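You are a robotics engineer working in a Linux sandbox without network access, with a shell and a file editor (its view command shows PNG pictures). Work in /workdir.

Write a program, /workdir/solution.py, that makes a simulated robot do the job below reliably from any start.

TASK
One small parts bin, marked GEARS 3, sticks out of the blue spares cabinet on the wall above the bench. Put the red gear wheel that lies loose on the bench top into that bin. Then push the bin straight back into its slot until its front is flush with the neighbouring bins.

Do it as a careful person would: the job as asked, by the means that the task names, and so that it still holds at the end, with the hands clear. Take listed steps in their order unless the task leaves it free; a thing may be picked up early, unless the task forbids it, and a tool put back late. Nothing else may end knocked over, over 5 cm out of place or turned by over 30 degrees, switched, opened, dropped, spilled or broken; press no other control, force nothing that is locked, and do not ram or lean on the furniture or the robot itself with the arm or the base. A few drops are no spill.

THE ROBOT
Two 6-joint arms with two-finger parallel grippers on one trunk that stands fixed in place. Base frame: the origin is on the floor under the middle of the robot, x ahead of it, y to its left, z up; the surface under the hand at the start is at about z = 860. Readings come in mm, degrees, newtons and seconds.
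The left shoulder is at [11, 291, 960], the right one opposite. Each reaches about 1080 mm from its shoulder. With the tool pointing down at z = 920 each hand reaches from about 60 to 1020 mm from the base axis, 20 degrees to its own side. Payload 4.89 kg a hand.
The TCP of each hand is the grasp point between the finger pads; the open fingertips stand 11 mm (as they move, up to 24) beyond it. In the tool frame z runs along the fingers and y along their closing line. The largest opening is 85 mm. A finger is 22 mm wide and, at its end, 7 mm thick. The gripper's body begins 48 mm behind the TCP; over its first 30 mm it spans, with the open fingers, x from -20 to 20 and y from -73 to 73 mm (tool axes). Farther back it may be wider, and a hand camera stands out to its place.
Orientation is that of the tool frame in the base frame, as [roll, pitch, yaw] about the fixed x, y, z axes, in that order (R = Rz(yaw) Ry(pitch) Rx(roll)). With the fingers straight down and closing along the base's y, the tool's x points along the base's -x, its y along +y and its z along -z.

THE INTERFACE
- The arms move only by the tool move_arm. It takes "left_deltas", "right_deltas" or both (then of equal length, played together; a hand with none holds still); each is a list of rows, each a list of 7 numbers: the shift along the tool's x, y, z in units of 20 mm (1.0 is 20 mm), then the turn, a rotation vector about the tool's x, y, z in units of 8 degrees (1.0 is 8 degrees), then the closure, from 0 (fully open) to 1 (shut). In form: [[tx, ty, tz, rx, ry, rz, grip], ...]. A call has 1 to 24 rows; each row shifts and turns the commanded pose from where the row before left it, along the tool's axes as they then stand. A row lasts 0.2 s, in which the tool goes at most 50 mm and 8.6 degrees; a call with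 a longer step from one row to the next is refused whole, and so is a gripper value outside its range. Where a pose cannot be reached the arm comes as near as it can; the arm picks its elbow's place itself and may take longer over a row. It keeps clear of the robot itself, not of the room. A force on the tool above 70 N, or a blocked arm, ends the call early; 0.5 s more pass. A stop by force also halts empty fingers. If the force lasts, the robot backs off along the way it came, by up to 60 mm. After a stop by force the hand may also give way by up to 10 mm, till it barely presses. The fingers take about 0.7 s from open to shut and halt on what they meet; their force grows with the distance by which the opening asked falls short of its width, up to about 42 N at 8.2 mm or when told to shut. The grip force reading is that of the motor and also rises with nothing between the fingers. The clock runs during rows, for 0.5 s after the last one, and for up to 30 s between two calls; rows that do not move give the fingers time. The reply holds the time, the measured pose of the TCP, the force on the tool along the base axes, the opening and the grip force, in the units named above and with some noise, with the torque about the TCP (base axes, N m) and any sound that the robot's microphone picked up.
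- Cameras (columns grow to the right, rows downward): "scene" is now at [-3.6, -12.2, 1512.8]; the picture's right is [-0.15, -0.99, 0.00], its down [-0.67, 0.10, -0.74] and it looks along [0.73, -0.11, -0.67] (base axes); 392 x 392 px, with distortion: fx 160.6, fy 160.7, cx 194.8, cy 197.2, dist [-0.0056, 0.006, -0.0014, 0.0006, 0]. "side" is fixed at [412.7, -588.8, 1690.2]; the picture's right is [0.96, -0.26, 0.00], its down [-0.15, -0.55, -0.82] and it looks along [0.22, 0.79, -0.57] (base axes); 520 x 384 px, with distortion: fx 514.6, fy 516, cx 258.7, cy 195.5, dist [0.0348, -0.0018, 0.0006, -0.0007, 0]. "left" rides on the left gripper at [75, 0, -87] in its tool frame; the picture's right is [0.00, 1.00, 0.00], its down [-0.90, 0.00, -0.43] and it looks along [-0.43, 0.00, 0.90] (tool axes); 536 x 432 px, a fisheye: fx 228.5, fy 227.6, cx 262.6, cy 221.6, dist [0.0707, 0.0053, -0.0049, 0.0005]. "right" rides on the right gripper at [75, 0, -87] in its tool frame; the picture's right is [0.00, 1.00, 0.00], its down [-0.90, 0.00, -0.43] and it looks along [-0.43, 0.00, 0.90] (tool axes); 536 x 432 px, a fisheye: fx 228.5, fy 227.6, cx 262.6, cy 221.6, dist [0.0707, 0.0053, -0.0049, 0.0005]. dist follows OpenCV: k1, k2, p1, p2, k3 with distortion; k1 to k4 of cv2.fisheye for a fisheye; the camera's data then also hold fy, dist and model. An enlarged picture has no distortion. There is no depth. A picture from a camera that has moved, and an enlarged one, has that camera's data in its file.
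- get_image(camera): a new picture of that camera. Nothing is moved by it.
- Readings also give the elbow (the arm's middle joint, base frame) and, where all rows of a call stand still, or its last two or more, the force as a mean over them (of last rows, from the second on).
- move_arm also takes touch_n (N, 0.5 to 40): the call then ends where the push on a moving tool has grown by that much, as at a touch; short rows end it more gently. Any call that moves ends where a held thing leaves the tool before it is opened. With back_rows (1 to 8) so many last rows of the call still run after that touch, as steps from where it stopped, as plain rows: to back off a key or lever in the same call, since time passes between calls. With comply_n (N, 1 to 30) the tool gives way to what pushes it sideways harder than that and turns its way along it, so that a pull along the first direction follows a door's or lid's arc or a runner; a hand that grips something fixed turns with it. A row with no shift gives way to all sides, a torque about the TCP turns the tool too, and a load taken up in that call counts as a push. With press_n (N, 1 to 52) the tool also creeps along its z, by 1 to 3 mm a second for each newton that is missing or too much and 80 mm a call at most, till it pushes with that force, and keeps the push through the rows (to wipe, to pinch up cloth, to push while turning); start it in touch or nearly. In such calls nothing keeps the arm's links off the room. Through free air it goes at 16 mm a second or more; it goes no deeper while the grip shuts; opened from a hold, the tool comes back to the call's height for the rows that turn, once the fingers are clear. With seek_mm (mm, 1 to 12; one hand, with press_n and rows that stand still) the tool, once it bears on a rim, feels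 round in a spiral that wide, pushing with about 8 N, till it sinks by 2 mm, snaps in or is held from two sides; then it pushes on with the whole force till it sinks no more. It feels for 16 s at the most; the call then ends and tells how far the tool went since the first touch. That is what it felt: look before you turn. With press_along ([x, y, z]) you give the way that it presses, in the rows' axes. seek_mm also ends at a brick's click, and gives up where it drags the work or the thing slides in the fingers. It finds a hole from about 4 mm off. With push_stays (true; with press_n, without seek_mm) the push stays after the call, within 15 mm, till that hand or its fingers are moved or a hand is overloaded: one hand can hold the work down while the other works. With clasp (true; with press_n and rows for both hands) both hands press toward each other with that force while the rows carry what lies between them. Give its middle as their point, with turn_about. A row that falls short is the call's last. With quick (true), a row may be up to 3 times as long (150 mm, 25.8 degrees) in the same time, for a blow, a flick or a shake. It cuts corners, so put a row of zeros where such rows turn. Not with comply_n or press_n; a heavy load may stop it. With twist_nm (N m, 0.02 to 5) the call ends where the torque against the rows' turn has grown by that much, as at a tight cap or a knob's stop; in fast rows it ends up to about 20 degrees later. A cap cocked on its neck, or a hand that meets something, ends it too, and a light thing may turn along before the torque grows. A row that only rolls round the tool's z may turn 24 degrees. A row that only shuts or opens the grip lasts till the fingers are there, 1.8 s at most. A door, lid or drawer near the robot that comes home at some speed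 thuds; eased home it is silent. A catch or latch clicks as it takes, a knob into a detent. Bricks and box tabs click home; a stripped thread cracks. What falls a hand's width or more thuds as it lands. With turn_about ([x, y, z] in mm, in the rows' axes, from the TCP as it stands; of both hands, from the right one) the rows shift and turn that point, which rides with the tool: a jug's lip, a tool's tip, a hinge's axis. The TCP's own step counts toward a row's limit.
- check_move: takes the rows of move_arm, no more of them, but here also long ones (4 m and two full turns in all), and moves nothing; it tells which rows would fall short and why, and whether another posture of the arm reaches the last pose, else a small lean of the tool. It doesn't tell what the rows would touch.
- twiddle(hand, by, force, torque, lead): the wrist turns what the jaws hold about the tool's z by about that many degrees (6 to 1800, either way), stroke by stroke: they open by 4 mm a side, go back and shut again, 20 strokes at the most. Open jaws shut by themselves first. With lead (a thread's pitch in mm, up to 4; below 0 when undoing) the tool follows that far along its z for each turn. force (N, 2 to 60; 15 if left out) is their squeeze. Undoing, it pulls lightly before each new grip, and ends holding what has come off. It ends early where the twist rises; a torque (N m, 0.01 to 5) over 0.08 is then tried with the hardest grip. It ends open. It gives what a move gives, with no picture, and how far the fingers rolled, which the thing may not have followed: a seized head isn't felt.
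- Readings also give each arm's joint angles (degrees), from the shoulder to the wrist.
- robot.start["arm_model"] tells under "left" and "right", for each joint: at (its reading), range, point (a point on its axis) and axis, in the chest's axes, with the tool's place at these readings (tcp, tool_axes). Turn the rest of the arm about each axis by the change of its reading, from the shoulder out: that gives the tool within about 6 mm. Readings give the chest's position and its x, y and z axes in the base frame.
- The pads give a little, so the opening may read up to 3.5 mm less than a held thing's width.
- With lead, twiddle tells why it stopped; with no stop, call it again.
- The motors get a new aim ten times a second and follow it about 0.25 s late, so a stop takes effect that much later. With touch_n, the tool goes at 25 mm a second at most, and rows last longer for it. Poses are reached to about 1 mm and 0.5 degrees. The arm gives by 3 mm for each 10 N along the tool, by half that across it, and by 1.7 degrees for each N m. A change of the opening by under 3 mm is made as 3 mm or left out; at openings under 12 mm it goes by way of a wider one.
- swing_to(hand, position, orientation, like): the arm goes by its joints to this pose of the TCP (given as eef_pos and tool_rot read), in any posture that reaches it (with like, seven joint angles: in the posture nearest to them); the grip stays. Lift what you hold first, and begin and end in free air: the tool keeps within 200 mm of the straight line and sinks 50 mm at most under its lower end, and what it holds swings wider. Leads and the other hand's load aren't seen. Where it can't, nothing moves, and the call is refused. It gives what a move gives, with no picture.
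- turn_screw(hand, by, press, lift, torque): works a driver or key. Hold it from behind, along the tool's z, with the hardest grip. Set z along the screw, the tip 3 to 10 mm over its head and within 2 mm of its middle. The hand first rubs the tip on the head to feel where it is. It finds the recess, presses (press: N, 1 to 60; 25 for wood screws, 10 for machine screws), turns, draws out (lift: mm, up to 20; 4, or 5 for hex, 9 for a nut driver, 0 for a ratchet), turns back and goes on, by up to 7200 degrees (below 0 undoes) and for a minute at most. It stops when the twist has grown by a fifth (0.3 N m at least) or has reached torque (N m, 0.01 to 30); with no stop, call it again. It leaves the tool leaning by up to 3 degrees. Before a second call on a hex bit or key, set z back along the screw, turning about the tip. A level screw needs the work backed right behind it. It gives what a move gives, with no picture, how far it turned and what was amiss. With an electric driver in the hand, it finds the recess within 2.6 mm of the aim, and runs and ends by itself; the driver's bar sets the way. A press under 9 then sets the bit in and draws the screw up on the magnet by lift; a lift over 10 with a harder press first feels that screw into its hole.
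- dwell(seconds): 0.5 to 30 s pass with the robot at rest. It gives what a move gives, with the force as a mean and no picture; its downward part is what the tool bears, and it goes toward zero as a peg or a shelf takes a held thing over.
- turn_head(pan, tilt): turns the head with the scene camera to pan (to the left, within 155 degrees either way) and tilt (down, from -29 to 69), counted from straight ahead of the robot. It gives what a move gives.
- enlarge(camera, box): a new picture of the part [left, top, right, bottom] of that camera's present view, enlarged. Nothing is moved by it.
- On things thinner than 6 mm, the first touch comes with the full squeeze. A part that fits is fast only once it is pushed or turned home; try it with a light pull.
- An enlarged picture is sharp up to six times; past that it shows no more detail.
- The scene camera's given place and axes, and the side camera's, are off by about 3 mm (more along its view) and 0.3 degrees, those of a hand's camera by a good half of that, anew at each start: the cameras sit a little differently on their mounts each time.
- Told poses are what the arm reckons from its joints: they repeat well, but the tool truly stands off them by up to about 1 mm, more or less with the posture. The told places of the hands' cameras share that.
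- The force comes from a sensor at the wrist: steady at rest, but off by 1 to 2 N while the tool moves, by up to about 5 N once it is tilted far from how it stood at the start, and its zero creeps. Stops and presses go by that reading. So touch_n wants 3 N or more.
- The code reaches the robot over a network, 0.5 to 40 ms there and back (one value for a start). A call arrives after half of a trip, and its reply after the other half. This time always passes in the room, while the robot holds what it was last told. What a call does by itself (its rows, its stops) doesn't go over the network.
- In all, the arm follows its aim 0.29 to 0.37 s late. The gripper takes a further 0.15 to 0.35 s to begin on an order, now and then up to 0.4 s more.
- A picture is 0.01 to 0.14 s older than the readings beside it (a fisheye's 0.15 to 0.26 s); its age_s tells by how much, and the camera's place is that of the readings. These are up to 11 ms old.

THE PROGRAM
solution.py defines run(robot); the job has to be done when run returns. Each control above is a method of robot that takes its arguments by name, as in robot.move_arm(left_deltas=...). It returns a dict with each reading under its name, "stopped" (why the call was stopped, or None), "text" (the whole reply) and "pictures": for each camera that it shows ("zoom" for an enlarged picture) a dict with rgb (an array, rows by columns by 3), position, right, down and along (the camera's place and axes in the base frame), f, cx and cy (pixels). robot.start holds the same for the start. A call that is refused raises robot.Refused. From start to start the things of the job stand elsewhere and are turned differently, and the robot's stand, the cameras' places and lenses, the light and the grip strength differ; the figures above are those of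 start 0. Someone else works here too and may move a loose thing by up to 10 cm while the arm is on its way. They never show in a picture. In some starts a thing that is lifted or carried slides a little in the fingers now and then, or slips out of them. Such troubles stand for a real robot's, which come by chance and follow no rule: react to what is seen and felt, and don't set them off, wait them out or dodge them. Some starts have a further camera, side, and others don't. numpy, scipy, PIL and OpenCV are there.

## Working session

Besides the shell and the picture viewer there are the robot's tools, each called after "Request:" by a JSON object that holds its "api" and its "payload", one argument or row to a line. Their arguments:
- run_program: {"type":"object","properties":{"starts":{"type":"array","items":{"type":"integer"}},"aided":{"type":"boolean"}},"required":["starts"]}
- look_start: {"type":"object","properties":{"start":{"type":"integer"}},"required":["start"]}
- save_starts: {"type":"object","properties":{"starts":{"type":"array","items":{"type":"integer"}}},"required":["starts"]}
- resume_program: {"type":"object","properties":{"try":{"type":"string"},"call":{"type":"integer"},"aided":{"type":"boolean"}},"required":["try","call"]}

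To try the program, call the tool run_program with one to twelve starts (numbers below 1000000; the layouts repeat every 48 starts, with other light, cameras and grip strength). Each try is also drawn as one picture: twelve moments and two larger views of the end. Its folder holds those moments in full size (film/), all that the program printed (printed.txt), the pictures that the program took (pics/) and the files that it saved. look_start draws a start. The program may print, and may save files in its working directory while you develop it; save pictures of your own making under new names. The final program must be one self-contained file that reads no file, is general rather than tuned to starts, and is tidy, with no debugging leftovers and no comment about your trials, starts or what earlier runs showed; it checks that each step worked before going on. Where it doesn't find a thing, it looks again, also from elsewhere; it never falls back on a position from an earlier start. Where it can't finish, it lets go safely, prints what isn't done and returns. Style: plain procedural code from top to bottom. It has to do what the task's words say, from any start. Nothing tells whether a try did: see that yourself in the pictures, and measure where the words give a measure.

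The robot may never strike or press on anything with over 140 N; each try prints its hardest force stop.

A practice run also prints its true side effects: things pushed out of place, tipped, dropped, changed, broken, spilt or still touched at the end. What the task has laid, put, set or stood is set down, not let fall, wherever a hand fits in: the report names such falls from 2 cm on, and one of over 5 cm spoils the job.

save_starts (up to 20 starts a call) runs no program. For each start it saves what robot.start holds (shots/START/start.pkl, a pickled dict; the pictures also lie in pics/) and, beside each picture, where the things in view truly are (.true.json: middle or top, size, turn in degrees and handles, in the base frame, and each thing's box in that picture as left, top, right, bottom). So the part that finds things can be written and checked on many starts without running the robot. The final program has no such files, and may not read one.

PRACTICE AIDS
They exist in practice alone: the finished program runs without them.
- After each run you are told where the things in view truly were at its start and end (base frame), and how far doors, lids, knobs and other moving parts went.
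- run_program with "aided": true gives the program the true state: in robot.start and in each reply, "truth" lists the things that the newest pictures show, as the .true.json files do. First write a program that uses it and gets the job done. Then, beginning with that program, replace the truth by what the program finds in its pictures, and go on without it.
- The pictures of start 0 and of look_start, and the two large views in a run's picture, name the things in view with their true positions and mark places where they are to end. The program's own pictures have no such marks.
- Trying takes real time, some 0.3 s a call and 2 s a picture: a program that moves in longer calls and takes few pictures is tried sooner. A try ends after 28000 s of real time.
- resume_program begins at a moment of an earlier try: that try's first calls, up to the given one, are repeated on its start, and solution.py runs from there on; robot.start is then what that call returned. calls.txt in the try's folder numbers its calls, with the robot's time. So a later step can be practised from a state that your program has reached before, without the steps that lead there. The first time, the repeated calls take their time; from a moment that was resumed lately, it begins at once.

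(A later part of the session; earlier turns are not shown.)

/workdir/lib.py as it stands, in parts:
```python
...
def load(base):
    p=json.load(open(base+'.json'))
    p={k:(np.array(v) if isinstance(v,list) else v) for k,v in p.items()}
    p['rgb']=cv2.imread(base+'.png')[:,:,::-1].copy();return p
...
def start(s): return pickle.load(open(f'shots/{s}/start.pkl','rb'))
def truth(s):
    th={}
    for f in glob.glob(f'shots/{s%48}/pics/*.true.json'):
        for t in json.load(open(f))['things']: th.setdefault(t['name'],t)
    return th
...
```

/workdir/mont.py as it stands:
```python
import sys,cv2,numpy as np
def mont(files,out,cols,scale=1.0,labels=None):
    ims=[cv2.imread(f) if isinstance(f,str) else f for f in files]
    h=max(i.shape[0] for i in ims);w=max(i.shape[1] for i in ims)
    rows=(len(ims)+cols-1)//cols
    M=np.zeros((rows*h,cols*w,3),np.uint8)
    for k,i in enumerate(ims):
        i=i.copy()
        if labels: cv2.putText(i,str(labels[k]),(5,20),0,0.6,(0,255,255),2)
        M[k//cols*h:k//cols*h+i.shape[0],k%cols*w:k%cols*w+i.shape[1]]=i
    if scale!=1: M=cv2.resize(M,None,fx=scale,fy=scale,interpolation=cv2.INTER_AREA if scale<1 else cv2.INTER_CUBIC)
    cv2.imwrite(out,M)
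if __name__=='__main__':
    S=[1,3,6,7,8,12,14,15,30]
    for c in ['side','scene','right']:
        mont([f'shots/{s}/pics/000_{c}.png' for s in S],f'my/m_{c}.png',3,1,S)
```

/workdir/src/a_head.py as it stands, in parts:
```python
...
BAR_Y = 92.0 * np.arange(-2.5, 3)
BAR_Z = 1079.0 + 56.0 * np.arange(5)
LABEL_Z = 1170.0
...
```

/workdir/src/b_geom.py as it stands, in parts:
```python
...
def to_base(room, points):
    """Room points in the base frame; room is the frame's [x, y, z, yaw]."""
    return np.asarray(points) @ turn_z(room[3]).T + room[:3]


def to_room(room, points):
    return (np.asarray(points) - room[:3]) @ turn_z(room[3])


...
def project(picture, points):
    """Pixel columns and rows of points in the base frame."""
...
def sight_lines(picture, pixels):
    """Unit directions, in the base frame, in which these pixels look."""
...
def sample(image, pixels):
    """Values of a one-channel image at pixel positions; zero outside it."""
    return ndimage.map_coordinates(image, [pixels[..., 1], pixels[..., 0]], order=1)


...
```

Request:
{"api": "run_program", "payload": {
  "starts": [0,2,3,6,7,8,14,15,18,21,26,35],
  "aided": true
}}

```text
start 0: the program ran to its end; ended at 33 s after 24 calls; force stops 0; side effects: none; picture: runs/008_start0/film.png
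truly, at the start (base frame, mm): gear wheel middle [694.0, 85.0, 864.0], turned 120.0 degrees; gears three drawer middle [756.0, 70.0, 1151.0], slid to 100.0 (shut 0.0, open 110.0); toy carousel top middle [441.0, 180.0, 995.0], turned to -0.0 degrees (shut 0.0, open 360.0); toy carousel battery lid middle [435.0, 97.0, 943.0], turned to -0.0 degrees (shut 0.0, open 100.0)
truly, at the end (base frame, mm): gear wheel middle [694.0, 85.0, 864.0], turned 120.0 degrees; gears three drawer inside top [738.0, 70.0, 1139.0], turned -90.0 degrees; gears three drawer middle [756.0, 70.0, 1151.0], slid to 100.0 (shut 0.0, open 110.0); toy carousel top middle [441.0, 180.0, 995.0], turned to -0.0 degrees (shut 0.0, open 360.0); battery charger left contact clip middle [694.0, 5.0, 990.0], turned to 100.0 degrees (shut 0.0, open 100.0); toy carousel battery lid middle [435.0, 97.0, 943.0], turned to -0.0 degrees (shut 0.0, open 100.0); battery charger right contact clip middle [694.0, -85.0, 990.0], turned to 100.0 degrees (shut 0.0, open 100.0); toy carousel switch middle [406.0, 100.0, 905.0], turned to 0.0 degrees (shut 0.0, open 90.0); gear wheel middle [818.0, -4.0, 1145.0], turned -53.0 degrees; toy carousel middle [441.0, 140.0, 898.0], turned -90.0 degrees; spare wheel middle [818.0, -4.0, 1091.0], turned -56.0 degrees; wooden toy box lid middle [595.0, 175.0, 868.0], turned -90.0 degrees; battery charger middle [640.0, -40.0, 891.0], turned -90.0 degrees; wheels three drawer middle [856.0, 70.0, 1095.0], slid to 0.0 (shut 0.0, open 110.0); motors three drawer middle [856.0, 70.0, 1207.0], slid to -0.0 (shut 0.0, open 110.0); gears two drawer middle [856.0, 162.0, 1151.0], slid to 0.0 (shut 0.0, open 110.0)
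truly, parts that move: gears three drawer slides from 0 (shut) to 110 (open) mm: 100 at the start, 100 to 100 on the way, 100 at the end; toy carousel top turns from 0 (shut) to 360 (open) degrees: -0 at the start, -0 to -0 on the way, -0 at the end; toy carousel battery lid turns from 0 (shut) to 100 (open) degrees: -0 at the start, -0 to -0 on the way, -0 at the end; lamp tester test key slides from 0 (shut) to 3 (open) mm: -0 at the start, -0 to -0 on the way, -0 at the end; cordless glue gun power switch turns from 0 (shut) to 90 (open) degrees: 0 at the start, 0 to 0 on the way, 0 at the end; battery tester contact slide slides from 0 (shut) to 26 (open) mm: -0 at the start, -0 to -0 on the way, -0 at the end; knobs three drawer slides from 0 (shut) to 110 (open) mm: 0 at the start, 0 to 0 on the way, 0 at the end; motors three drawer slides from 0 (shut) to 110 (open) mm: -0 at the start, -0 to -0 on the way, -0 at the end
True [35.9, -4.7, 0.0, 100.9, 150.8, 120.6, 20.0]
130 -150 True None;-80 -180 True None;-190 0 True None;-80 180 True None;130 150 True None;0 0 True None;

start 2: the program ran to its end; ended at 34 s after 24 calls; force stops 0; side effects: none; picture: runs/008_start2/film.png
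truly, at the start (base frame, mm): gear wheel middle [491.0, -214.0, 864.0], turned -56.0 degrees; gears three drawer inside top [788.0, 20.0, 1139.0], turned -90.0 degrees; gears three drawer middle [806.0, 20.0, 1151.0], slid to 100.0 (shut 0.0, open 110.0); toy carousel top middle [450.0, 67.0, 995.0], turned to -0.0 degrees (shut 0.0, open 360.0)
truly, at the end (base frame, mm): gear wheel middle [491.0, -214.0, 864.0], turned -56.0 degrees; gears three drawer inside top [788.0, 20.0, 1139.0], turned -90.0 degrees; gears three drawer middle [806.0, 20.0, 1151.0], slid to 100.0 (shut 0.0, open 110.0); battery tester contact slide middle [608.0, -325.0, 984.0], slid to -0.0 (shut 0.0, open 26.0); battery charger right contact clip middle [744.0, -135.0, 990.0], turned to 100.0 degrees (shut 0.0, open 100.0); battery tester middle [610.0, -290.0, 927.0], turned -90.0 degrees; battery middle [440.0, -213.0, 890.0], turned -105.0 degrees; battery middle [440.0, -263.0, 890.0], turned -93.0 degrees; battery charger left contact clip middle [744.0, -45.0, 990.0], turned to 100.0 degrees (shut 0.0, open 100.0); battery middle [440.0, -313.0, 890.0], turned -96.0 degrees; toy carousel battery lid middle [444.0, -16.0, 943.0], turned to -0.0 degrees (shut 0.0, open 100.0); gear wheel middle [868.0, -146.0, 1145.0], turned -75.0 degrees; battery charger middle [690.0, -90.0, 891.0], turned -90.0 degrees; battery middle [440.0, -363.0, 890.0], turned -74.0 degrees; toy carousel top middle [450.0, 67.0, 995.0], turned to -0.0 degrees (shut 0.0, open 360.0); gear wheel middle [868.0, -54.0, 1145.0], turned -53.0 degrees
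truly, parts that move: gears three drawer slides from 0 (shut) to 110 (open) mm: 100 at the start, 100 to 100 on the way, 100 at the end; toy carousel top turns from 0 (shut) to 360 (open) degrees: -0 at the start, -0 to -0 on the way, -0 at the end; cordless glue gun power switch turns from 0 (shut) to 90 (open) degrees: 0 at the start, 0 to 0 on the way, 0 at the end; battery tester contact slide slides from 0 (shut) to 26 (open) mm: -0 at the start, -0 to -0 on the way, -0 at the end; knobs three drawer slides from 0 (shut) to 110 (open) mm: 0 at the start, 0 to 0 on the way, 0 at the end; motors three drawer slides from 0 (shut) to 110 (open) mm: -0 at the start, -0 to -0 on the way, -0 at the end; knobs two drawer slides from 0 (shut) to 110 (open) mm: 0 at the start, 0 to 0 on the way, 0 at the end; knobs four drawer slides from 0 (shut) to 110 (open) mm: 0 at the start, 0 to 0 on the way, 0 at the end
True [40.8, 9.4, 0.0, 85.9, 147.7, 124.5, 23.4]
130 -150 True None;-80 -180 True None;-190 0 True None;-80 180 True None;130 150 True None;0 0 True None;

start 3: the program ran to its end; ended at 15 s after 15 calls; force stops 0; side effects: none; picture: runs/008_start3/film.png
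truly, at the start (base frame, mm): gear wheel middle [575.0, -32.0, 864.0], turned 115.0 degrees; gears three drawer inside top [854.0, -119.0, 1139.0], turned -135.0 degrees; gears three drawer middle [867.0, -131.0, 1151.0], slid to 100.0 (shut 0.0, open 110.0); battery tester contact slide middle [483.0, -236.0, 984.0], slid to -0.0 (shut 0.0, open 26.0)
truly, at the end (base frame, mm): gear wheel middle [575.0, -32.0, 864.0], turned 115.0 degrees; gears three drawer inside top [854.0, -119.0, 1139.0], turned -135.0 degrees; gears three drawer middle [867.0, -131.0, 1151.0], slid to 100.0 (shut 0.0, open 110.0); toy carousel battery lid middle [564.0, 78.0, 943.0], turned to -0.0 degrees (shut 0.0, open 100.0); toy carousel top middle [627.0, 132.0, 995.0], turned to -0.0 degrees (shut 0.0, open 360.0); toy carousel switch middle [546.0, 100.0, 905.0], turned to 0.0 degrees (shut 0.0, open 90.0); battery middle [422.0, -59.0, 890.0], turned -150.0 degrees; toy carousel middle [599.0, 104.0, 898.0], turned -135.0 degrees; battery middle [387.0, -94.0, 890.0], turned -137.0 degrees; battery tester contact slide middle [483.0, -236.0, 984.0], slid to -0.0 (shut 0.0, open 26.0); battery middle [351.0, -129.0, 890.0], turned -141.0 degrees; battery charger right contact clip middle [714.0, -197.0, 990.0], turned to 100.0 degrees (shut 0.0, open 100.0); battery charger left contact clip middle [777.0, -134.0, 990.0], turned to 100.0 degrees (shut 0.0, open 100.0); battery tester middle [509.0, -212.0, 927.0], turned -135.0 degrees; battery middle [316.0, -165.0, 890.0], turned -119.0 degrees; battery charger middle [707.0, -127.0, 891.0], turned -135.0 degrees
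truly, parts that move: gears three drawer slides from 0 (shut) to 110 (open) mm: 100 at the start, 100 to 100 on the way, 100 at the end; battery tester contact slide slides from 0 (shut) to 26 (open) mm: -0 at the start, -0 to -0 on the way, -0 at the end; store lamp switch slides from 0 (shut) to 4 (open) mm: -0 at the start, -0 to -0 on the way, -0 at the end; battery charger right contact clip turns from 0 (shut) to 100 (open) degrees: 100 at the start, 100 to 100 on the way, 100 at the end; toy carousel battery lid turns from 0 (shut) to 100 (open) degrees: -0 at the start, -0 to -0 on the way, -0 at the end; toy carousel switch turns from 0 (shut) to 90 (open) degrees: 0 at the start, 0 to 0 on the way, 0 at the end; battery charger left contact clip turns from 0 (shut) to 100 (open) degrees: 100 at the start, 100 to 100 on the way, 100 at the end; toy carousel top turns from 0 (shut) to 360 (open) degrees: -0 at the start, -0 to -0 on the way, -0 at the end
False [-38.0, -22.7, 0.0, 91.3, 68.6, 90.0, -38.0]
130 -150 False None;-80 -180 True None;-190 0 True None;-80 180 False None;130 150 False None;0 0 False None;

start 6: the program ran to its end; ended at 31 s after 22 calls; force stops 0; side effects: none; picture: runs/008_start6/film.png
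truly, at the start (base frame, mm): gear wheel middle [316.0, 18.0, 864.0], turned -173.0 degrees; gears three drawer inside top [738.0, 120.0, 1139.0], turned -90.0 degrees; gears three drawer middle [756.0, 120.0, 1151.0], slid to 100.0 (shut 0.0, open 110.0); battery tester contact slide middle [558.0, -225.0, 984.0], slid to -0.0 (shut 0.0, open 26.0); battery tester middle [560.0, -190.0, 927.0], turned -90.0 degrees; battery middle [390.0, -147.0, 890.0], turned -74.0 degrees; battery charger right contact clip middle [694.0, -35.0, 990.0], turned to 100.0 degrees (shut 0.0, open 100.0); waxing pad middle [705.0, -240.0, 876.0]; battery middle [390.0, -97.0, 890.0], turned -96.0 degrees; motors five drawer middle [856.0, -64.0, 1207.0], slid to 0.0 (shut 0.0, open 110.0); knobs five drawer middle [856.0, -64.0, 1263.0], slid to 0.0 (shut 0.0, open 110.0); gears five drawer middle [856.0, -64.0, 1151.0], slid to 0.0 (shut 0.0, open 110.0); wheels five drawer middle [856.0, -64.0, 1095.0], slid to 0.0 (shut 0.0, open 110.0); toy carousel top middle [400.0, 283.0, 995.0], turned to -0.0 degrees (shut 0.0, open 360.0); battery middle [390.0, -47.0, 890.0], turned -92.0 degrees
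truly, at the end (base frame, mm): gear wheel middle [316.0, 18.0, 864.0], turned -173.0 degrees; gears three drawer inside top [738.0, 120.0, 1139.0], turned -90.0 degrees; gears three drawer middle [756.0, 120.0, 1151.0], slid to 100.0 (shut 0.0, open 110.0); battery middle [390.0, 3.0, 890.0], turned -105.0 degrees; battery middle [390.0, -47.0, 890.0], turned -92.0 degrees; toy carousel battery lid middle [394.0, 200.0, 943.0], turned to -0.0 degrees (shut 0.0, open 100.0); battery middle [390.0, -97.0, 890.0], turned -96.0 degrees; toy carousel switch middle [365.0, 203.0, 905.0], turned to 0.0 degrees (shut 0.0, open 90.0); battery middle [390.0, -147.0, 890.0], turned -74.0 degrees; toy carousel top middle [400.0, 283.0, 995.0], turned to -0.0 degrees (shut 0.0, open 360.0); battery tester contact slide middle [558.0, -225.0, 984.0], slid to -0.0 (shut 0.0, open 26.0); battery charger left contact clip middle [694.0, 55.0, 990.0], turned to 100.0 degrees (shut 0.0, open 100.0); battery charger right contact clip middle [694.0, -35.0, 990.0], turned to 100.0 degrees (shut 0.0, open 100.0); toy carousel middle [400.0, 243.0, 898.0], turned -90.0 degrees; battery charger middle [640.0, 10.0, 891.0], turned -90.0 degrees; battery tester middle [560.0, -190.0, 927.0], turned -90.0 degrees
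truly, parts that move: gears three drawer slides from 0 (shut) to 110 (open) mm: 100 at the start, 100 to 100 on the way, 100 at the end; battery tester contact slide slides from 0 (shut) to 26 (open) mm: -0 at the start, -0 to -0 on the way, -0 at the end; battery charger right contact clip turns from 0 (shut) to 100 (open) degrees: 100 at the start, 100 to 100 on the way, 100 at the end; motors five drawer slides from 0 (shut) to 110 (open) mm: 0 at the start, 0 to 0 on the way, 0 at the end; knobs five drawer slides from 0 (shut) to 110 (open) mm: 0 at the start, 0 to 0 on the way, 0 at the end; gears five drawer slides from 0 (shut) to 110 (open) mm: 0 at the start, 0 to 0 on the way, 0 at the end; wheels five drawer slides from 0 (shut) to 110 (open) mm: 0 at the start, 0 to 0 on the way, 0 at the end; toy carousel top turns from 0 (shut) to 360 (open) degrees: -0 at the start, -0 to -0 on the way, -0 at the end
True [29.8, -10.0, 0.0, 105.7, 152.0, 115.6, 16.0]
130 -150 True None;-80 -180 True None;-190 0 False None;-80 180 True None;130 150 True None;0 0 True None;

start 7: the program ran to its end; ended at 34 s after 24 calls; force stops 0; side effects: none; picture: runs/008_start7/film.png
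truly, at the start (base frame, mm): gear wheel middle [548.0, 62.0, 864.0], turned 95.0 degrees; gears three drawer inside top [925.0, 23.0, 1139.0], turned -135.0 degrees; gears three drawer middle [937.0, 10.0, 1151.0], slid to 100.0 (shut 0.0, open 110.0); battery tester contact slide middle [554.0, -94.0, 984.0], slid to -0.0 (shut 0.0, open 26.0)
truly, at the end (base frame, mm): gear wheel middle [548.0, 62.0, 864.0], turned 95.0 degrees; gears three drawer inside top [925.0, 23.0, 1139.0], turned -135.0 degrees; gears three drawer middle [937.0, 10.0, 1151.0], slid to 100.0 (shut 0.0, open 110.0); battery tester contact slide middle [554.0, -94.0, 984.0], slid to -0.0 (shut 0.0, open 26.0); battery charger right contact clip middle [784.0, -56.0, 990.0], turned to 100.0 degrees (shut 0.0, open 100.0); battery tester middle [580.0, -71.0, 927.0], turned -135.0 degrees; store lamp switch middle [641.0, -527.0, 1151.0], slid to -0.0 (shut 0.0, open 4.0); battery charger left contact clip middle [848.0, 8.0, 990.0], turned to 100.0 degrees (shut 0.0, open 100.0); battery middle [499.0, 137.0, 890.0], turned -137.0 degrees; battery middle [464.0, 102.0, 890.0], turned -141.0 degrees; battery middle [535.0, 173.0, 890.0], turned -150.0 degrees; battery middle [428.0, 67.0, 890.0], turned -119.0 degrees; battery charger middle [778.0, 14.0, 891.0], turned -135.0 degrees; gears five drawer middle [878.0, -191.0, 1151.0], slid to 0.0 (shut 0.0, open 110.0); wheels five drawer middle [878.0, -191.0, 1095.0], slid to 0.0 (shut 0.0, open 110.0); motors five drawer middle [878.0, -191.0, 1207.0], slid to 0.0 (shut 0.0, open 110.0)
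truly, parts that move: gears three drawer slides from 0 (shut) to 110 (open) mm: 100 at the start, 100 to 100 on the way, 100 at the end; battery tester contact slide slides from 0 (shut) to 26 (open) mm: -0 at the start, -0 to -0 on the way, -0 at the end; store lamp switch slides from 0 (shut) to 4 (open) mm: -0 at the start, -0 to -0 on the way, -0 at the end; knobs three drawer slides from 0 (shut) to 110 (open) mm: 0 at the start, 0 to 0 on the way, 0 at the end; motors three drawer slides from 0 (shut) to 110 (open) mm: -0 at the start, -0 to -0 on the way, -0 at the end; knobs four drawer slides from 0 (shut) to 110 (open) mm: 0 at the start, 0 to 0 on the way, 0 at the end; knobs two drawer slides from 0 (shut) to 110 (open) mm: 0 at the start, 0 to 0 on the way, 0 at the end; motors four drawer slides from 0 (shut) to 110 (open) mm: -0 at the start, -0 to -0 on the way, -0 at the end
True [-3.5, 13.8, 0.0, 79.8, 142.3, 49.7, -29.9]
130 -150 True None;-80 -180 True None;-190 0 True None;-80 180 True None;130 150 True None;0 0 True None;

start 8: the program ran to its end; ended at 35 s after 24 calls; force stops 0; side effects: none; picture: runs/008_start8/film.png
truly, at the start (base frame, mm): gear wheel middle [622.0, -205.0, 864.0], turned 61.0 degrees; gears three drawer middle [956.0, -30.0, 1151.0], slid to 100.0 (shut 0.0, open 110.0); toy carousel top middle [531.0, 80.0, 995.0], turned to -0.0 degrees (shut 0.0, open 360.0)
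truly, at the end (base frame, mm): gear wheel middle [622.0, -205.0, 864.0], turned 61.0 degrees; gears three drawer inside top [938.0, -30.0, 1139.0], turned -90.0 degrees; gears three drawer middle [956.0, -30.0, 1151.0], slid to 100.0 (shut 0.0, open 110.0); battery tester contact slide middle [758.0, -375.0, 984.0], slid to -0.0 (shut 0.0, open 26.0); battery charger right contact clip middle [894.0, -185.0, 990.0], turned to 100.0 degrees (shut 0.0, open 100.0); battery charger left contact clip middle [894.0, -95.0, 990.0], turned to 100.0 degrees (shut 0.0, open 100.0); battery tester middle [760.0, -340.0, 927.0], turned -90.0 degrees; battery middle [521.0, -200.0, 890.0], turned -105.0 degrees; battery charger middle [840.0, -140.0, 891.0], turned -90.0 degrees; battery middle [521.0, -250.0, 890.0], turned -92.0 degrees; battery middle [521.0, -300.0, 890.0], turned -96.0 degrees; toy carousel battery lid middle [525.0, -3.0, 943.0], turned to -0.0 degrees (shut 0.0, open 100.0); battery middle [521.0, -350.0, 890.0], turned -74.0 degrees; gears five drawer middle [1056.0, -214.0, 1151.0], slid to 0.0 (shut 0.0, open 110.0); toy carousel top middle [531.0, 80.0, 995.0], turned to -0.0 degrees (shut 0.0, open 360.0); spare wheel middle [1053.0, -232.0, 1091.0], turned -33.0 degrees
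truly, parts that move: gears three drawer slides from 0 (shut) to 110 (open) mm: 100 at the start, 100 to 100 on the way, 100 at the end; toy carousel top turns from 0 (shut) to 360 (open) degrees: -0 at the start, -0 to -0 on the way, -0 at the end; knobs three drawer slides from 0 (shut) to 110 (open) mm: 0 at the start, 0 to 0 on the way, 0 at the end; motors three drawer slides from 0 (shut) to 110 (open) mm: -0 at the start, -0 to -0 on the way, -0 at the end; knobs two drawer slides from 0 (shut) to 110 (open) mm: 0 at the start, 0 to 0 on the way, 0 at the end; knobs four drawer slides from 0 (shut) to 110 (open) mm: 0 at the start, 0 to 0 on the way, 0 at the end; motors two drawer slides from 0 (shut) to 110 (open) mm: -0 at the start, -0 to -0 on the way, -0 at the end; motors four drawer slides from 0 (shut) to 110 (open) mm: -0 at the start, -0 to -0 on the way, -0 at the end
True [27.7, 19.2, 0.0, 74.2, 150.2, 113.9, 14.5]
130 -150 True None;-80 -180 True None;-190 0 True None;-80 180 True None;130 150 True None;0 0 True None;

start 14: the program ran to its end; ended at 34 s after 24 calls; force stops 0; side effects: none; picture: runs/008_start14/film.png
truly, at the start (base frame, mm): gear wheel middle [409.0, 211.0, 864.0], turned 31.0 degrees; gears three drawer inside top [788.0, 170.0, 1139.0], turned -90.0 degrees; gears three drawer middle [806.0, 170.0, 1151.0], slid to 100.0 (shut 0.0, open 110.0); toy carousel top middle [497.0, 280.0, 995.0], turned to -0.0 degrees (shut 0.0, open 360.0)
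truly, at the end (base frame, mm): gear wheel middle [409.0, 211.0, 864.0], turned 31.0 degrees; gears three drawer inside top [788.0, 170.0, 1139.0], turned -90.0 degrees; gears three drawer middle [806.0, 170.0, 1151.0], slid to 100.0 (shut 0.0, open 110.0); toy carousel top middle [497.0, 280.0, 995.0], turned to -0.0 degrees (shut 0.0, open 360.0); toy carousel battery lid middle [491.0, 197.0, 943.0], turned to -0.0 degrees (shut 0.0, open 100.0); toy carousel switch middle [462.0, 200.0, 905.0], turned to 0.0 degrees (shut 0.0, open 90.0); toy carousel middle [497.0, 240.0, 898.0], turned -90.0 degrees; light bulb middle [450.0, 436.0, 917.0], turned -90.0 degrees; battery charger left contact clip middle [744.0, 105.0, 990.0], turned to 100.0 degrees (shut 0.0, open 100.0); wooden toy box lid middle [645.0, 275.0, 868.0], turned -90.0 degrees; battery middle [487.0, 0.0, 890.0], turned -105.0 degrees; battery charger right contact clip middle [744.0, 15.0, 990.0], turned to 100.0 degrees (shut 0.0, open 100.0); light bulb middle [450.0, 500.0, 917.0], turned -90.0 degrees; battery middle [487.0, -50.0, 890.0], turned -93.0 degrees; battery charger middle [690.0, 60.0, 891.0], turned -90.0 degrees; toy motor middle [868.0, 188.0, 1204.0], turned -11.0 degrees
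truly, parts that move: gears three drawer slides from 0 (shut) to 110 (open) mm: 100 at the start, 100 to 100 on the way, 100 at the end; toy carousel top turns from 0 (shut) to 360 (open) degrees: -0 at the start, -0 to -0 on the way, -0 at the end; lamp tester test key slides from 0 (shut) to 3 (open) mm: -0 at the start, -0 to -0 on the way, -0 at the end; toy carousel battery lid turns from 0 (shut) to 100 (open) degrees: -0 at the start, -0 to -0 on the way, -0 at the end; knobs three drawer slides from 0 (shut) to 110 (open) mm: 0 at the start, 0 to 0 on the way, 0 at the end; motors three drawer slides from 0 (shut) to 110 (open) mm: -0 at the start, -0 to -0 on the way, -0 at the end; knobs two drawer slides from 0 (shut) to 110 (open) mm: 0 at the start, 0 to 0 on the way, 0 at the end; knobs four drawer slides from 0 (shut) to 110 (open) mm: 0 at the start, 0 to 0 on the way, 0 at the end
True [19.5, -9.3, 0.0, 105.4, 154.4, 107.1, 10.2]
130 -150 True None;-80 -180 True None;-190 0 True None;-80 180 True None;130 150 True None;0 0 True None;

start 15: the program ran to its end; ended at 34 s after 24 calls; force stops 0; side effects: none; picture: runs/008_start15/film.png
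truly, at the start (base frame, mm): gear wheel middle [542.0, 125.0, 864.0], turned 44.0 degrees; gears three drawer inside top [788.0, 70.0, 1139.0], turned -90.0 degrees; gears three drawer middle [806.0, 70.0, 1151.0], slid to 100.0 (shut 0.0, open 110.0); toy carousel top middle [450.0, 129.0, 995.0], turned to -0.0 degrees (shut 0.0, open 360.0)
truly, at the end (base frame, mm): gear wheel middle [542.0, 125.0, 864.0], turned 44.0 degrees; gears three drawer inside top [788.0, 70.0, 1139.0], turned -90.0 degrees; gears three drawer middle [806.0, 70.0, 1151.0], slid to 100.0 (shut 0.0, open 110.0); toy carousel top middle [450.0, 129.0, 995.0], turned to -0.0 degrees (shut 0.0, open 360.0); battery charger left contact clip middle [744.0, 5.0, 990.0], turned to 100.0 degrees (shut 0.0, open 100.0); toy carousel battery lid middle [444.0, 46.0, 943.0], turned to -0.0 degrees (shut 0.0, open 100.0); spare wheel middle [868.0, 180.0, 1091.0], turned -11.0 degrees; wooden toy box lid middle [645.0, 175.0, 868.0], turned -90.0 degrees; toy carousel middle [450.0, 89.0, 898.0], turned -90.0 degrees; battery charger right contact clip middle [744.0, -85.0, 990.0], turned to 100.0 degrees (shut 0.0, open 100.0); toy carousel switch middle [415.0, 49.0, 905.0], turned to 0.0 degrees (shut 0.0, open 90.0); gear wheel middle [868.0, 272.0, 1145.0], turned -5.0 degrees; gears two drawer middle [906.0, 162.0, 1151.0], slid to 0.0 (shut 0.0, open 110.0); spare wheel middle [868.0, 272.0, 1091.0], turned -86.0 degrees; wheels two drawer middle [906.0, 162.0, 1095.0], slid to 0.0 (shut 0.0, open 110.0); motors two drawer middle [906.0, 162.0, 1207.0], slid to -0.0 (shut 0.0, open 110.0)
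truly, parts that move: gears three drawer slides from 0 (shut) to 110 (open) mm: 100 at the start, 100 to 100 on the way, 100 at the end; toy carousel top turns from 0 (shut) to 360 (open) degrees: -0 at the start, -0 to -0 on the way, -0 at the end; lamp tester test key slides from 0 (shut) to 3 (open) mm: -0 at the start, -0 to -0 on the way, -0 at the end; battery tester contact slide slides from 0 (shut) to 26 (open) mm: -0 at the start, -0 to -0 on the way, -0 at the end; knobs three drawer slides from 0 (shut) to 110 (open) mm: 0 at the start, 0 to 0 on the way, 0 at the end; motors three drawer slides from 0 (shut) to 110 (open) mm: -0 at the start, -0 to -0 on the way, -0 at the end; knobs two drawer slides from 0 (shut) to 110 (open) mm: 0 at the start, 0 to 0 on the way, 0 at the end; knobs four drawer slides from 0 (shut) to 110 (open) mm: 0 at the start, 0 to 0 on the way, 0 at the end
True [32.1, -0.1, 0.0, 96.8, 152.7, 117.5, 17.4]
130 -150 True None;-80 -180 True None;-190 0 True None;-80 180 True None;130 150 True None;0 0 True None;

start 18: the program ran to its end; ended at 34 s after 24 calls; force stops 0; side effects: none; picture: runs/008_start18/film.png
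truly, at the start (base frame, mm): gear wheel middle [529.0, 1.0, 864.0], turned -87.0 degrees; gears three drawer middle [856.0, 120.0, 1151.0], slid to 100.0 (shut 0.0, open 110.0)
truly, at the end (base frame, mm): gear wheel middle [529.0, 1.0, 864.0], turned -87.0 degrees; gears three drawer inside top [838.0, 120.0, 1139.0], turned -90.0 degrees; gears three drawer middle [856.0, 120.0, 1151.0], slid to 100.0 (shut 0.0, open 110.0); battery charger right contact clip middle [794.0, -35.0, 990.0], turned to 100.0 degrees (shut 0.0, open 100.0); battery charger left contact clip middle [794.0, 55.0, 990.0], turned to 100.0 degrees (shut 0.0, open 100.0); toy carousel battery lid middle [544.0, 147.0, 943.0], turned to -0.0 degrees (shut 0.0, open 100.0); battery middle [540.0, -50.0, 890.0], turned -105.0 degrees; toy carousel top middle [550.0, 230.0, 995.0], turned to -0.0 degrees (shut 0.0, open 360.0); battery middle [540.0, -100.0, 890.0], turned -92.0 degrees; battery tester contact slide middle [658.0, -225.0, 984.0], slid to -0.0 (shut 0.0, open 26.0); toy carousel switch middle [515.0, 150.0, 905.0], turned to 0.0 degrees (shut 0.0, open 90.0); battery charger middle [740.0, 10.0, 891.0], turned -90.0 degrees; battery middle [540.0, -150.0, 890.0], turned -96.0 degrees; battery middle [540.0, -200.0, 890.0], turned -74.0 degrees; toy carousel middle [550.0, 190.0, 898.0], turned -90.0 degrees; battery tester middle [660.0, -190.0, 927.0], turned -90.0 degrees
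truly, parts that move: gears three drawer slides from 0 (shut) to 110 (open) mm: 100 at the start, 100 to 100 on the way, 100 at the end; toy carousel top turns from 0 (shut) to 360 (open) degrees: -0 at the start, -0 to -0 on the way, -0 at the end; knobs three drawer slides from 0 (shut) to 110 (open) mm: 0 at the start, 0 to 0 on the way, 0 at the end; motors three drawer slides from 0 (shut) to 110 (open) mm: -0 at the start, -0 to -0 on the way, -0 at the end; knobs four drawer slides from 0 (shut) to 110 (open) mm: 0 at the start, 0 to 0 on the way, 0 at the end; knobs two drawer slides from 0 (shut) to 110 (open) mm: 0 at the start, 0 to 0 on the way, 0 at the end; motors four drawer slides from 0 (shut) to 110 (open) mm: -0 at the start, -0 to -0 on the way, -0 at the end; motors two drawer slides from 0 (shut) to 110 (open) mm: -0 at the start, -0 to -0 on the way, -0 at the end
True [23.5, 0.6, 0.0, 96.3, 154.6, 110.2, 12.1]
130 -150 True None;-80 -180 True None;-190 0 True None;-80 180 True None;130 150 True None;0 0 True None;

start 21: the program ran to its end; ended at 35 s after 24 calls; force stops 0; side effects: none; picture: runs/008_start21/film.png
truly, at the start (base frame, mm): gear wheel middle [343.0, -116.0, 864.0], turned 176.0 degrees; gears three drawer inside top [788.0, 120.0, 1139.0], turned -90.0 degrees; gears three drawer middle [806.0, 120.0, 1151.0], slid to 100.0 (shut 0.0, open 110.0); toy carousel top middle [450.0, 176.0, 995.0], turned to -0.0 degrees (shut 0.0, open 360.0)
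truly, at the end (base frame, mm): gear wheel middle [343.0, -116.0, 864.0], turned 176.0 degrees; gears three drawer inside top [788.0, 120.0, 1139.0], turned -90.0 degrees; gears three drawer middle [806.0, 120.0, 1151.0], slid to 100.0 (shut 0.0, open 110.0); battery middle [440.0, -104.0, 890.0], turned -105.0 degrees; battery middle [440.0, -154.0, 890.0], turned -93.0 degrees; battery middle [440.0, -204.0, 890.0], turned -96.0 degrees; battery tester contact slide middle [608.0, -225.0, 984.0], slid to -0.0 (shut 0.0, open 26.0); battery middle [440.0, -254.0, 890.0], turned -74.0 degrees; toy carousel battery lid middle [444.0, 93.0, 943.0], turned to -0.0 degrees (shut 0.0, open 100.0); toy carousel switch middle [415.0, 96.0, 905.0], turned to 0.0 degrees (shut 0.0, open 90.0); toy carousel top middle [450.0, 176.0, 995.0], turned to -0.0 degrees (shut 0.0, open 360.0); light bulb middle [450.0, 514.0, 917.0], turned -90.0 degrees; battery tester middle [610.0, -190.0, 927.0], turned -90.0 degrees; light bulb middle [450.0, 450.0, 917.0], turned -90.0 degrees; light bulb middle [450.0, 386.0, 917.0], turned -90.0 degrees; battery charger right contact clip middle [744.0, -35.0, 990.0], turned to 100.0 degrees (shut 0.0, open 100.0)
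truly, parts that move: gears three drawer slides from 0 (shut) to 110 (open) mm: 100 at the start, 100 to 100 on the way, 100 at the end; toy carousel top turns from 0 (shut) to 360 (open) degrees: -0 at the start, -0 to -0 on the way, -0 at the end; lamp tester test key slides from 0 (shut) to 3 (open) mm: -0 at the start, -0 to -0 on the way, -0 at the end; battery tester contact slide slides from 0 (shut) to 26 (open) mm: -0 at the start, -0 to -0 on the way, -0 at the end; knobs three drawer slides from 0 (shut) to 110 (open) mm: 0 at the start, 0 to 0 on the way, 0 at the end; motors three drawer slides from 0 (shut) to 110 (open) mm: -0 at the start, -0 to -0 on the way, -0 at the end; knobs two drawer slides from 0 (shut) to 110 (open) mm: 0 at the start, 0 to 0 on the way, 0 at the end; knobs four drawer slides from 0 (shut) to 110 (open) mm: 0 at the start, 0 to 0 on the way, 0 at the end
True [48.0, 20.5, 0.0, 71.0, 140.2, 129.9, 29.3]
130 -150 True None;-80 -180 True None;-190 0 True None;-80 180 True None;130 150 True None;0 0 True None;

start 26: the program ran to its end; ended at 35 s after 24 calls; force stops 0; side effects: none; picture: runs/008_start26/film.png
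truly, at the start (base frame, mm): gear wheel middle [392.0, 149.0, 864.0], turned -56.0 degrees; gears three drawer inside top [788.0, 70.0, 1139.0], turned -90.0 degrees; gears three drawer middle [806.0, 70.0, 1151.0], slid to 100.0 (shut 0.0, open 110.0); toy carousel top middle [511.0, 180.0, 995.0], turned to -0.0 degrees (shut 0.0, open 360.0)
truly, at the end (base frame, mm): gear wheel middle [392.0, 149.0, 864.0], turned -56.0 degrees; gears three drawer inside top [788.0, 70.0, 1139.0], turned -90.0 degrees; gears three drawer middle [806.0, 70.0, 1151.0], slid to 100.0 (shut 0.0, open 110.0); toy carousel top middle [511.0, 180.0, 995.0], turned to -0.0 degrees (shut 0.0, open 360.0); toy carousel battery lid middle [505.0, 97.0, 943.0], turned to -0.0 degrees (shut 0.0, open 100.0); toy carousel switch middle [476.0, 100.0, 905.0], turned to 0.0 degrees (shut 0.0, open 90.0); toy carousel middle [511.0, 140.0, 898.0], turned -90.0 degrees; light bulb middle [450.0, 336.0, 917.0], turned -90.0 degrees; wooden toy box lid middle [645.0, 175.0, 868.0], turned -90.0 degrees; light bulb middle [450.0, 400.0, 917.0], turned -90.0 degrees; battery charger left contact clip middle [744.0, 5.0, 990.0], turned to 100.0 degrees (shut 0.0, open 100.0); battery middle [501.0, -100.0, 890.0], turned -105.0 degrees; bulb stand middle [450.0, 400.0, 875.0], turned -90.0 degrees; light bulb middle [450.0, 464.0, 917.0], turned -90.0 degrees; battery middle [501.0, -150.0, 890.0], turned -93.0 degrees; battery charger right contact clip middle [744.0, -85.0, 990.0], turned to 100.0 degrees (shut 0.0, open 100.0)
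truly, parts that move: gears three drawer slides from 0 (shut) to 110 (open) mm: 100 at the start, 100 to 100 on the way, 100 at the end; toy carousel top turns from 0 (shut) to 360 (open) degrees: -0 at the start, -0 to -0 on the way, -0 at the end; lamp tester test key slides from 0 (shut) to 3 (open) mm: -0 at the start, -0 to -0 on the way, -0 at the end; battery tester contact slide slides from 0 (shut) to 26 (open) mm: -0 at the start, -0 to -0 on the way, -0 at the end; knobs three drawer slides from 0 (shut) to 110 (open) mm: 0 at the start, 0 to 0 on the way, 0 at the end; motors three drawer slides from 0 (shut) to 110 (open) mm: -0 at the start, -0 to -0 on the way, -0 at the end; knobs four drawer slides from 0 (shut) to 110 (open) mm: 0 at the start, 0 to 0 on the way, 0 at the end; knobs two drawer slides from 0 (shut) to 110 (open) mm: 0 at the start, 0 to 0 on the way, 0 at the end
True [32.2, -0.1, 0.0, 96.7, 152.4, 117.6, 17.4]
130 -150 True None;-80 -180 True None;-190 0 True None;-80 180 True None;130 150 True None;0 0 True None;

start 35: the program ran to its end; ended at 32 s after 22 calls; force stops 0; side effects: none; picture: runs/008_start35/film.png
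truly, at the start (base frame, mm): gear wheel middle [638.0, 18.0, 864.0], turned -149.0 degrees; gears three drawer inside top [838.0, 70.0, 1139.0], turned -90.0 degrees; gears three drawer middle [856.0, 70.0, 1151.0], slid to 100.0 (shut 0.0, open 110.0); toy carousel top middle [500.0, 222.0, 995.0], turned to -0.0 degrees (shut 0.0, open 360.0)
truly, at the end (base frame, mm): gear wheel middle [638.0, 18.0, 864.0], turned -149.0 degrees; gears three drawer middle [856.0, 70.0, 1151.0], slid to 100.0 (shut 0.0, open 110.0); battery charger left contact clip middle [794.0, 5.0, 990.0], turned to 100.0 degrees (shut 0.0, open 100.0); battery charger right contact clip middle [794.0, -85.0, 990.0], turned to 100.0 degrees (shut 0.0, open 100.0); spare wheel middle [918.0, -4.0, 1091.0], turned -56.0 degrees; toy carousel battery lid middle [494.0, 139.0, 943.0], turned to -0.0 degrees (shut 0.0, open 100.0); toy motor middle [918.0, -4.0, 1204.0], turned -59.0 degrees; battery charger middle [740.0, -40.0, 891.0], turned -90.0 degrees; toy motor middle [918.0, 88.0, 1204.0], turned -11.0 degrees; toy carousel top middle [500.0, 222.0, 995.0], turned to -0.0 degrees (shut 0.0, open 360.0); spare wheel middle [918.0, -96.0, 1091.0], turned -55.0 degrees; toy motor middle [918.0, -96.0, 1204.0], turned -56.0 degrees; battery middle [490.0, -58.0, 890.0], turned -105.0 degrees; gears four drawer middle [956.0, -22.0, 1151.0], slid to -0.0 (shut 0.0, open 110.0); wheels four drawer middle [956.0, -22.0, 1095.0], slid to 0.0 (shut 0.0, open 110.0); wheels three drawer middle [956.0, 70.0, 1095.0], slid to 0.0 (shut 0.0, open 110.0)
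truly, parts that move: gears three drawer slides from 0 (shut) to 110 (open) mm: 100 at the start, 100 to 100 on the way, 100 at the end; toy carousel top turns from 0 (shut) to 360 (open) degrees: -0 at the start, -0 to -0 on the way, -0 at the end; battery tester contact slide slides from 0 (shut) to 26 (open) mm: -0 at the start, -0 to -0 on the way, -0 at the end; knobs three drawer slides from 0 (shut) to 110 (open) mm: 0 at the start, 0 to 0 on the way, 0 at the end; motors three drawer slides from 0 (shut) to 110 (open) mm: -0 at the start, -0 to -0 on the way, -0 at the end; knobs two drawer slides from 0 (shut) to 110 (open) mm: 0 at the start, 0 to 0 on the way, 0 at the end; knobs four drawer slides from 0 (shut) to 110 (open) mm: 0 at the start, 0 to 0 on the way, 0 at the end; motors two drawer slides from 0 (shut) to 110 (open) mm: -0 at the start, -0 to -0 on the way, -0 at the end
True [29.0, 5.1, 0.0, 91.2, 152.8, 115.1, 15.6]
130 -150 True None;-80 -180 False None;-190 0 True None;-80 180 True None;130 150 True None;0 0 True None;
```

```bash
cd /workdir; cat > src/c_cabinet.py <<'E'


# ---------------------------------------------------------------- the cabinet

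def blueness(picture, blur):
    red, green, blue = cv2.split(cv2.GaussianBlur(picture["rgb"].astype(np.float32), (0, 0), 0.6))
    return cv2.GaussianBlur(np.clip((blue - np.maximum(red, green)) / (blue + 25), 0, 0.35), (0, 0), blur)


def grid_points(per_cell):
    """Points on the cabinet's upright and level bars, each set with the way across its bars."""
    def along(bars):
        return (bars[:-1, None] + np.diff(bars)[:, None] * (np.arange(per_cell) + 1) / (per_cell + 1)).ravel()

    upright = np.array([[0, y, z] for y in BAR_Y for z in along(BAR_Z)])
    level = np.array([[0, y, z] for z in BAR_Z for y in along(BAR_Y)])
    return (upright, np.array([0, 1.0, 0])), (level, np.array([0, 0, 1.0]))


def grid_score(picture, blue, rooms, per_cell, aside):
    """For each room frame, by how much the bars are bluer than what lies to both sides of them."""
    cos, sin = np.cos(np.radians(rooms[:, 3:])), np.sin(np.radians(rooms[:, 3:]))

    def seen(points):
        places = np.stack([-sin * points[:, 1], cos * points[:, 1], points[:, 2] + 0 * cos], -1) + rooms[:, None, :3]
        return sample(blue, project(picture, places))

    return sum((seen(bars) - np.maximum(seen(bars + aside * way), seen(bars - aside * way))).mean(1)
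               for bars, way in grid_points(per_cell)) / 2


def fit_grid(picture, room, blurs, free_height):
    """Refine a room frame on ever sharper copies of the picture (blurs in mm). Gives it with its score."""
    scale = np.array([6.0, 6.0, 6.0 * free_height, 2.0])
    pixels_per_mm = picture["f"] / np.linalg.norm(to_base(room, [0, 0, BAR_Z[2]]) - picture["position"])
    for blur in blurs:
        blue = blueness(picture, blur * pixels_per_mm)
        best = optimize.minimize(lambda change: -grid_score(picture, blue, (room + change * scale)[None], 5, 14)[0],
                                 np.zeros(4), method="Nelder-Mead",
                                 options={"initial_simplex": np.eye(5, 4, -1), "xatol": 0.02, "fatol": 1e-5})
        room = room + best.x * scale
    return room, -best.fun


def search_grid(picture):
    """The room frame that best explains a head camera's picture, with its score."""
    rows, columns = picture["rgb"].shape[:2]
    blue = blueness(picture, 2.5)
    middles = np.mgrid[0:columns:4, 0:rows:4].reshape(2, -1).T
    around = sample(blueness(picture, 25), middles)
    lines = sight_lines(picture, middles[around >= np.percentile(around, 85)])
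    lines = lines[lines[:, 2] < -0.15]
    if len(lines) == 0:
        return None, 0.0
    spots = picture["position"] + lines * (BAR_Z[2] - picture["position"][2]) / lines[:, 2:]
    starts = []
    for yaw in range(-72, 73, 6):
        rooms = np.column_stack([spots[:, :2], 0 * spots[:, 0], np.degrees(np.arctan2(spots[:, 1], spots[:, 0])) + yaw])
        scores = grid_score(picture, blue, rooms, 1, 24)
        starts += [(scores[i], rooms[i]) for i in np.argsort(scores)[-4:]]
    starts.sort(key=lambda start: -start[0])
    return max((fit_grid(picture, room, (4, 2), False) for _, room in starts[:8]), key=lambda fit: fit[1])


def bin_protrusion(job, picture):
    """How far the bin's front stands before its neighbours', from where its label's GEARS matches theirs."""
    grey = cv2.GaussianBlur(picture["rgb"].astype(np.float32).mean(2), (0, 0), 0.8)

    def word(x, y, margin=0.0):
        across, high = np.meshgrid(y + np.arange(-17 - margin, 29 + margin, 0.5), LABEL_Z + np.arange(-5, 5.5, 0.5))
        points = to_base(job.room, np.stack([x + 0 * high, across, high], -1))
        return sample(grey, project(picture, points))

    pitch = BAR_Y[1] - BAR_Y[0]
    depths = np.arange(-10, 125, 0.5)
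    neighbours = word(0, pitch), word(0, -pitch)
    match = [np.mean([cv2.matchTemplate(word(-depth, 0, 4), neighbour, cv2.TM_CCOEFF_NORMED).max()
                      for neighbour in neighbours]) for depth in depths]
    return depths[np.argmax(match)], max(match)
E
cat > data.py <<'E'
from lib import *
S8=[0,2,3,6,7,8,14,15,18,21,26,35]
def pics(run): return [(f.split('/')[-1][:-4],load(f[:-4])) for f in sorted(glob.glob(f'runs/{run}/pics/*.png'))]
def trueroom(s):
    c,R=room(s);return np.array([*c,np.degrees(np.arctan2(R[1,0],R[0,0]))])
E
cat src/a_head.py src/b_geom.py src/c_cabinet.py > dev.py; python3 - <<'E'
from data import *
import dev as S,time
from types import SimpleNamespace as NS
np.set_printoptions(suppress=True,precision=1)
for s in S8:
    Z=[p for n,p in pics(f'008_start{s}') if 'zoom' in n];T=trueroom(s)
    err=lambda r:np.array([*S.to_room(T,r[:3]),r[3]-T[3]])
    t=time.time()
    a,sa=S.search_grid(Z[0]);b,sb=S.search_grid(Z[3]);c,sc=S.fit_grid(Z[4],b,(6,3,1.5),True)
    print(s,err(a),round(sa,3),err(b),round(sb,3),err(c),round(sc,3),S.bin_protrusion(NS(room=c),Z[4]),S.bin_protrusion(NS(room=c),Z[5]),round(time.time()-t,1))
E
```

```text
0 [-1.9  1.4  0.  -0.4] 0.069 [-2.1  1.2  0.  -0.1] 0.087 [ 4.8 -0.4 -3.1 -0.1] 0.163 (np.float64(101.5), np.float32(0.9169218)) (np.float64(101.5), np.float32(0.98122066)) 2.9
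2 [15.1  0.   0.  -0.5] 0.062 [14.9  0.1  0.  -0.6] 0.076 [ 7.5  0.8 -0.8  0. ] 0.175 (np.float64(102.0), np.float32(0.92683065)) (np.float64(102.0), np.float32(0.97342515)) 2.8
3 [ 2.1 -2.8  0.  -0.3] 0.075 [ 2.1 -2.9  0.  -0.4] 0.078 [ 2.8 -5.7  0.6 -0.1] 0.006 (np.float64(109.0), np.float32(0.7523402)) (np.float64(35.0), np.float32(0.5010179)) 2.9
6 [ 9.4 -2.2  0.  -0.7] 0.074 [ 9.4 -2.4  0.  -0.7] 0.089 [ 2.4  1.6 -2.8 -0.1] 0.157 (np.float64(100.5), np.float32(0.910661)) (np.float64(101.0), np.float32(0.9516417)) 3.2
7 [ -1.  -10.9   0.   -0.1] 0.041 [ -1.2 -11.2   0.   -0. ] 0.045 [ 9.3  1.  -4.9  0.3] 0.169 (np.float64(99.5), np.float32(0.8879622)) (np.float64(99.5), np.float32(0.9297311)) 3.4
8 [ 2.2  1.5  0.  -0. ] 0.065 [ 2.4  1.2  0.  -0.1] 0.088 [11.4  0.7 -3.1  0.3] 0.147 (np.float64(100.5), np.float32(0.92096514)) (np.float64(100.5), np.float32(0.97294277)) 3.1
14 [ 7.6  3.2  0.  -0. ] 0.064 [6.9 3.3 0.  0.5] 0.09 [ 4.1 -0.1 -4.2  0.2] 0.165 (np.float64(100.5), np.float32(0.89797544)) (np.float64(100.5), np.float32(0.969837)) 3.2
15 [13.4 -0.6  0.  -0.5] 0.068 [13.4 -0.4  0.  -0.5] 0.088 [ 3.  -0.4 -3.7 -0.1] 0.164 (np.float64(100.5), np.float32(0.871287)) (np.float64(100.5), np.float32(0.9594918)) 2.9
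18 [ 8.5  1.8  0.  -0. ] 0.071 [ 8.7  1.8  0.  -0.1] 0.085 [ 5.9  0.5 -3.4  0.1] 0.16 (np.float64(101.0), np.float32(0.92025876)) (np.float64(101.5), np.float32(0.96457744)) 3.0
21 [10.8  4.9  0.  -0.1] 0.084 [10.8  4.9  0.  -0.2] 0.088 [6.  1.6 0.8 0.3] 0.16 (np.float64(102.0), np.float32(0.9104447)) (np.float64(101.5), np.float32(0.9622211)) 2.9
26 [15.   2.8  0.  -0. ] 0.082 [15.2  2.9  0.  -0. ] 0.092 [ 5.3 -2.9 -3.6 -0.2] 0.153 (np.float64(100.0), np.float32(0.8401017)) (np.float64(100.0), np.float32(0.9481895)) 3.0
35 [ 9.5 -0.7  0.   0.1] 0.032 [10.5 -0.3  0.  -0.6] 0.047 [ 5.9  1.7 -3.2  0.2] 0.155 (np.float64(100.0), np.float32(0.90724957)) (np.float64(100.5), np.float32(0.965536)) 2.9
```

```bash
cd /workdir; python3 - <<'E'
from data import *
import dev as S
ims=[]
for s in S8:
    P=pics(f'008_start{s}');Z=[p for n,p in P if 'zoom' in n]
    G=np.array(truth(s)['gear wheel']['centre'])
    for p in (Z[1],Z[2],Z[-1]):
        u,v=S.project(p,G);ims.append(cv2.getRectSubPix(p['rgb'][:,:,::-1].copy(),(130,130),(float(u),float(v))))
    print(s,[cv2.blur(i,(9,9))[65,65][::-1] for i in ims[-3:]])
mont(ims,'my/a.png',12)
ims=[]
for s in (0,15,14):
    P=[p for n,p in pics(f'008_start{s}') if n[4:] in('left','right')]
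    for p in (P[-1],):
        f=cv2.GaussianBlur(p['rgb'].astype(np.float32),(0,0),0.8)+3
        a=np.log(f[...,0]/f[...,1]);b=np.log(f[...,1]/f[...,2])
        ims+=[p['rgb'][:,:,::-1],cv2.applyColorMap(np.clip(a/0.6*255,0,255).astype(np.uint8),cv2.COLORMAP_TURBO),cv2.applyColorMap(np.clip(b/1.4*255,0,255).astype(np.uint8),cv2.COLORMAP_TURBO)]
mont(ims,'my/b.png',3)
a,b=cv2.imread('my/a.png'),cv2.imread('my/b.png');cv2.imwrite('my/a.png',np.vstack([a,b[:,:a.shape[1]]]))
E
```

```text
0 [array([185,  45,  51], dtype=uint8), array([173,  42,  48], dtype=uint8), array([158,  36,  41], dtype=uint8)]
2 [array([136,  32,  35], dtype=uint8), array([119,  29,  32], dtype=uint8), array([113,  31,  35], dtype=uint8)]
3 [array([184,  43,  49], dtype=uint8), array([185,  47,  52], dtype=uint8), array([148,  35,  38], dtype=uint8)]
6 [array([186,  50,  53], dtype=uint8), array([196,  67,  71], dtype=uint8), array([175,  50,  53], dtype=uint8)]
7 [array([222,  59,  63], dtype=uint8), array([232,  65,  68], dtype=uint8), array([215,  63,  67], dtype=uint8)]
8 [array([216,  50,  54], dtype=uint8), array([235,  55,  56], dtype=uint8), array([224,  60,  59], dtype=uint8)]
14 [array([126,  28,  29], dtype=uint8), array([147,  36,  37], dtype=uint8), array([123,  33,  35], dtype=uint8)]
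15 [array([97, 26, 23], dtype=uint8), array([88, 21, 20], dtype=uint8), array([92, 23, 23], dtype=uint8)]
18 [array([172,  41,  45], dtype=uint8), array([131,  30,  34], dtype=uint8), array([145,  40,  42], dtype=uint8)]
21 [array([194,  50,  56], dtype=uint8), array([200,  55,  58], dtype=uint8), array([195,  56,  59], dtype=uint8)]
26 [array([203,  54,  56], dtype=uint8), array([202,  54,  57], dtype=uint8), array([204,  62,  66], dtype=uint8)]
35 [array([160,  40,  43], dtype=uint8), array([221,  53,  56], dtype=uint8), array([142,  34,  37], dtype=uint8)]
```

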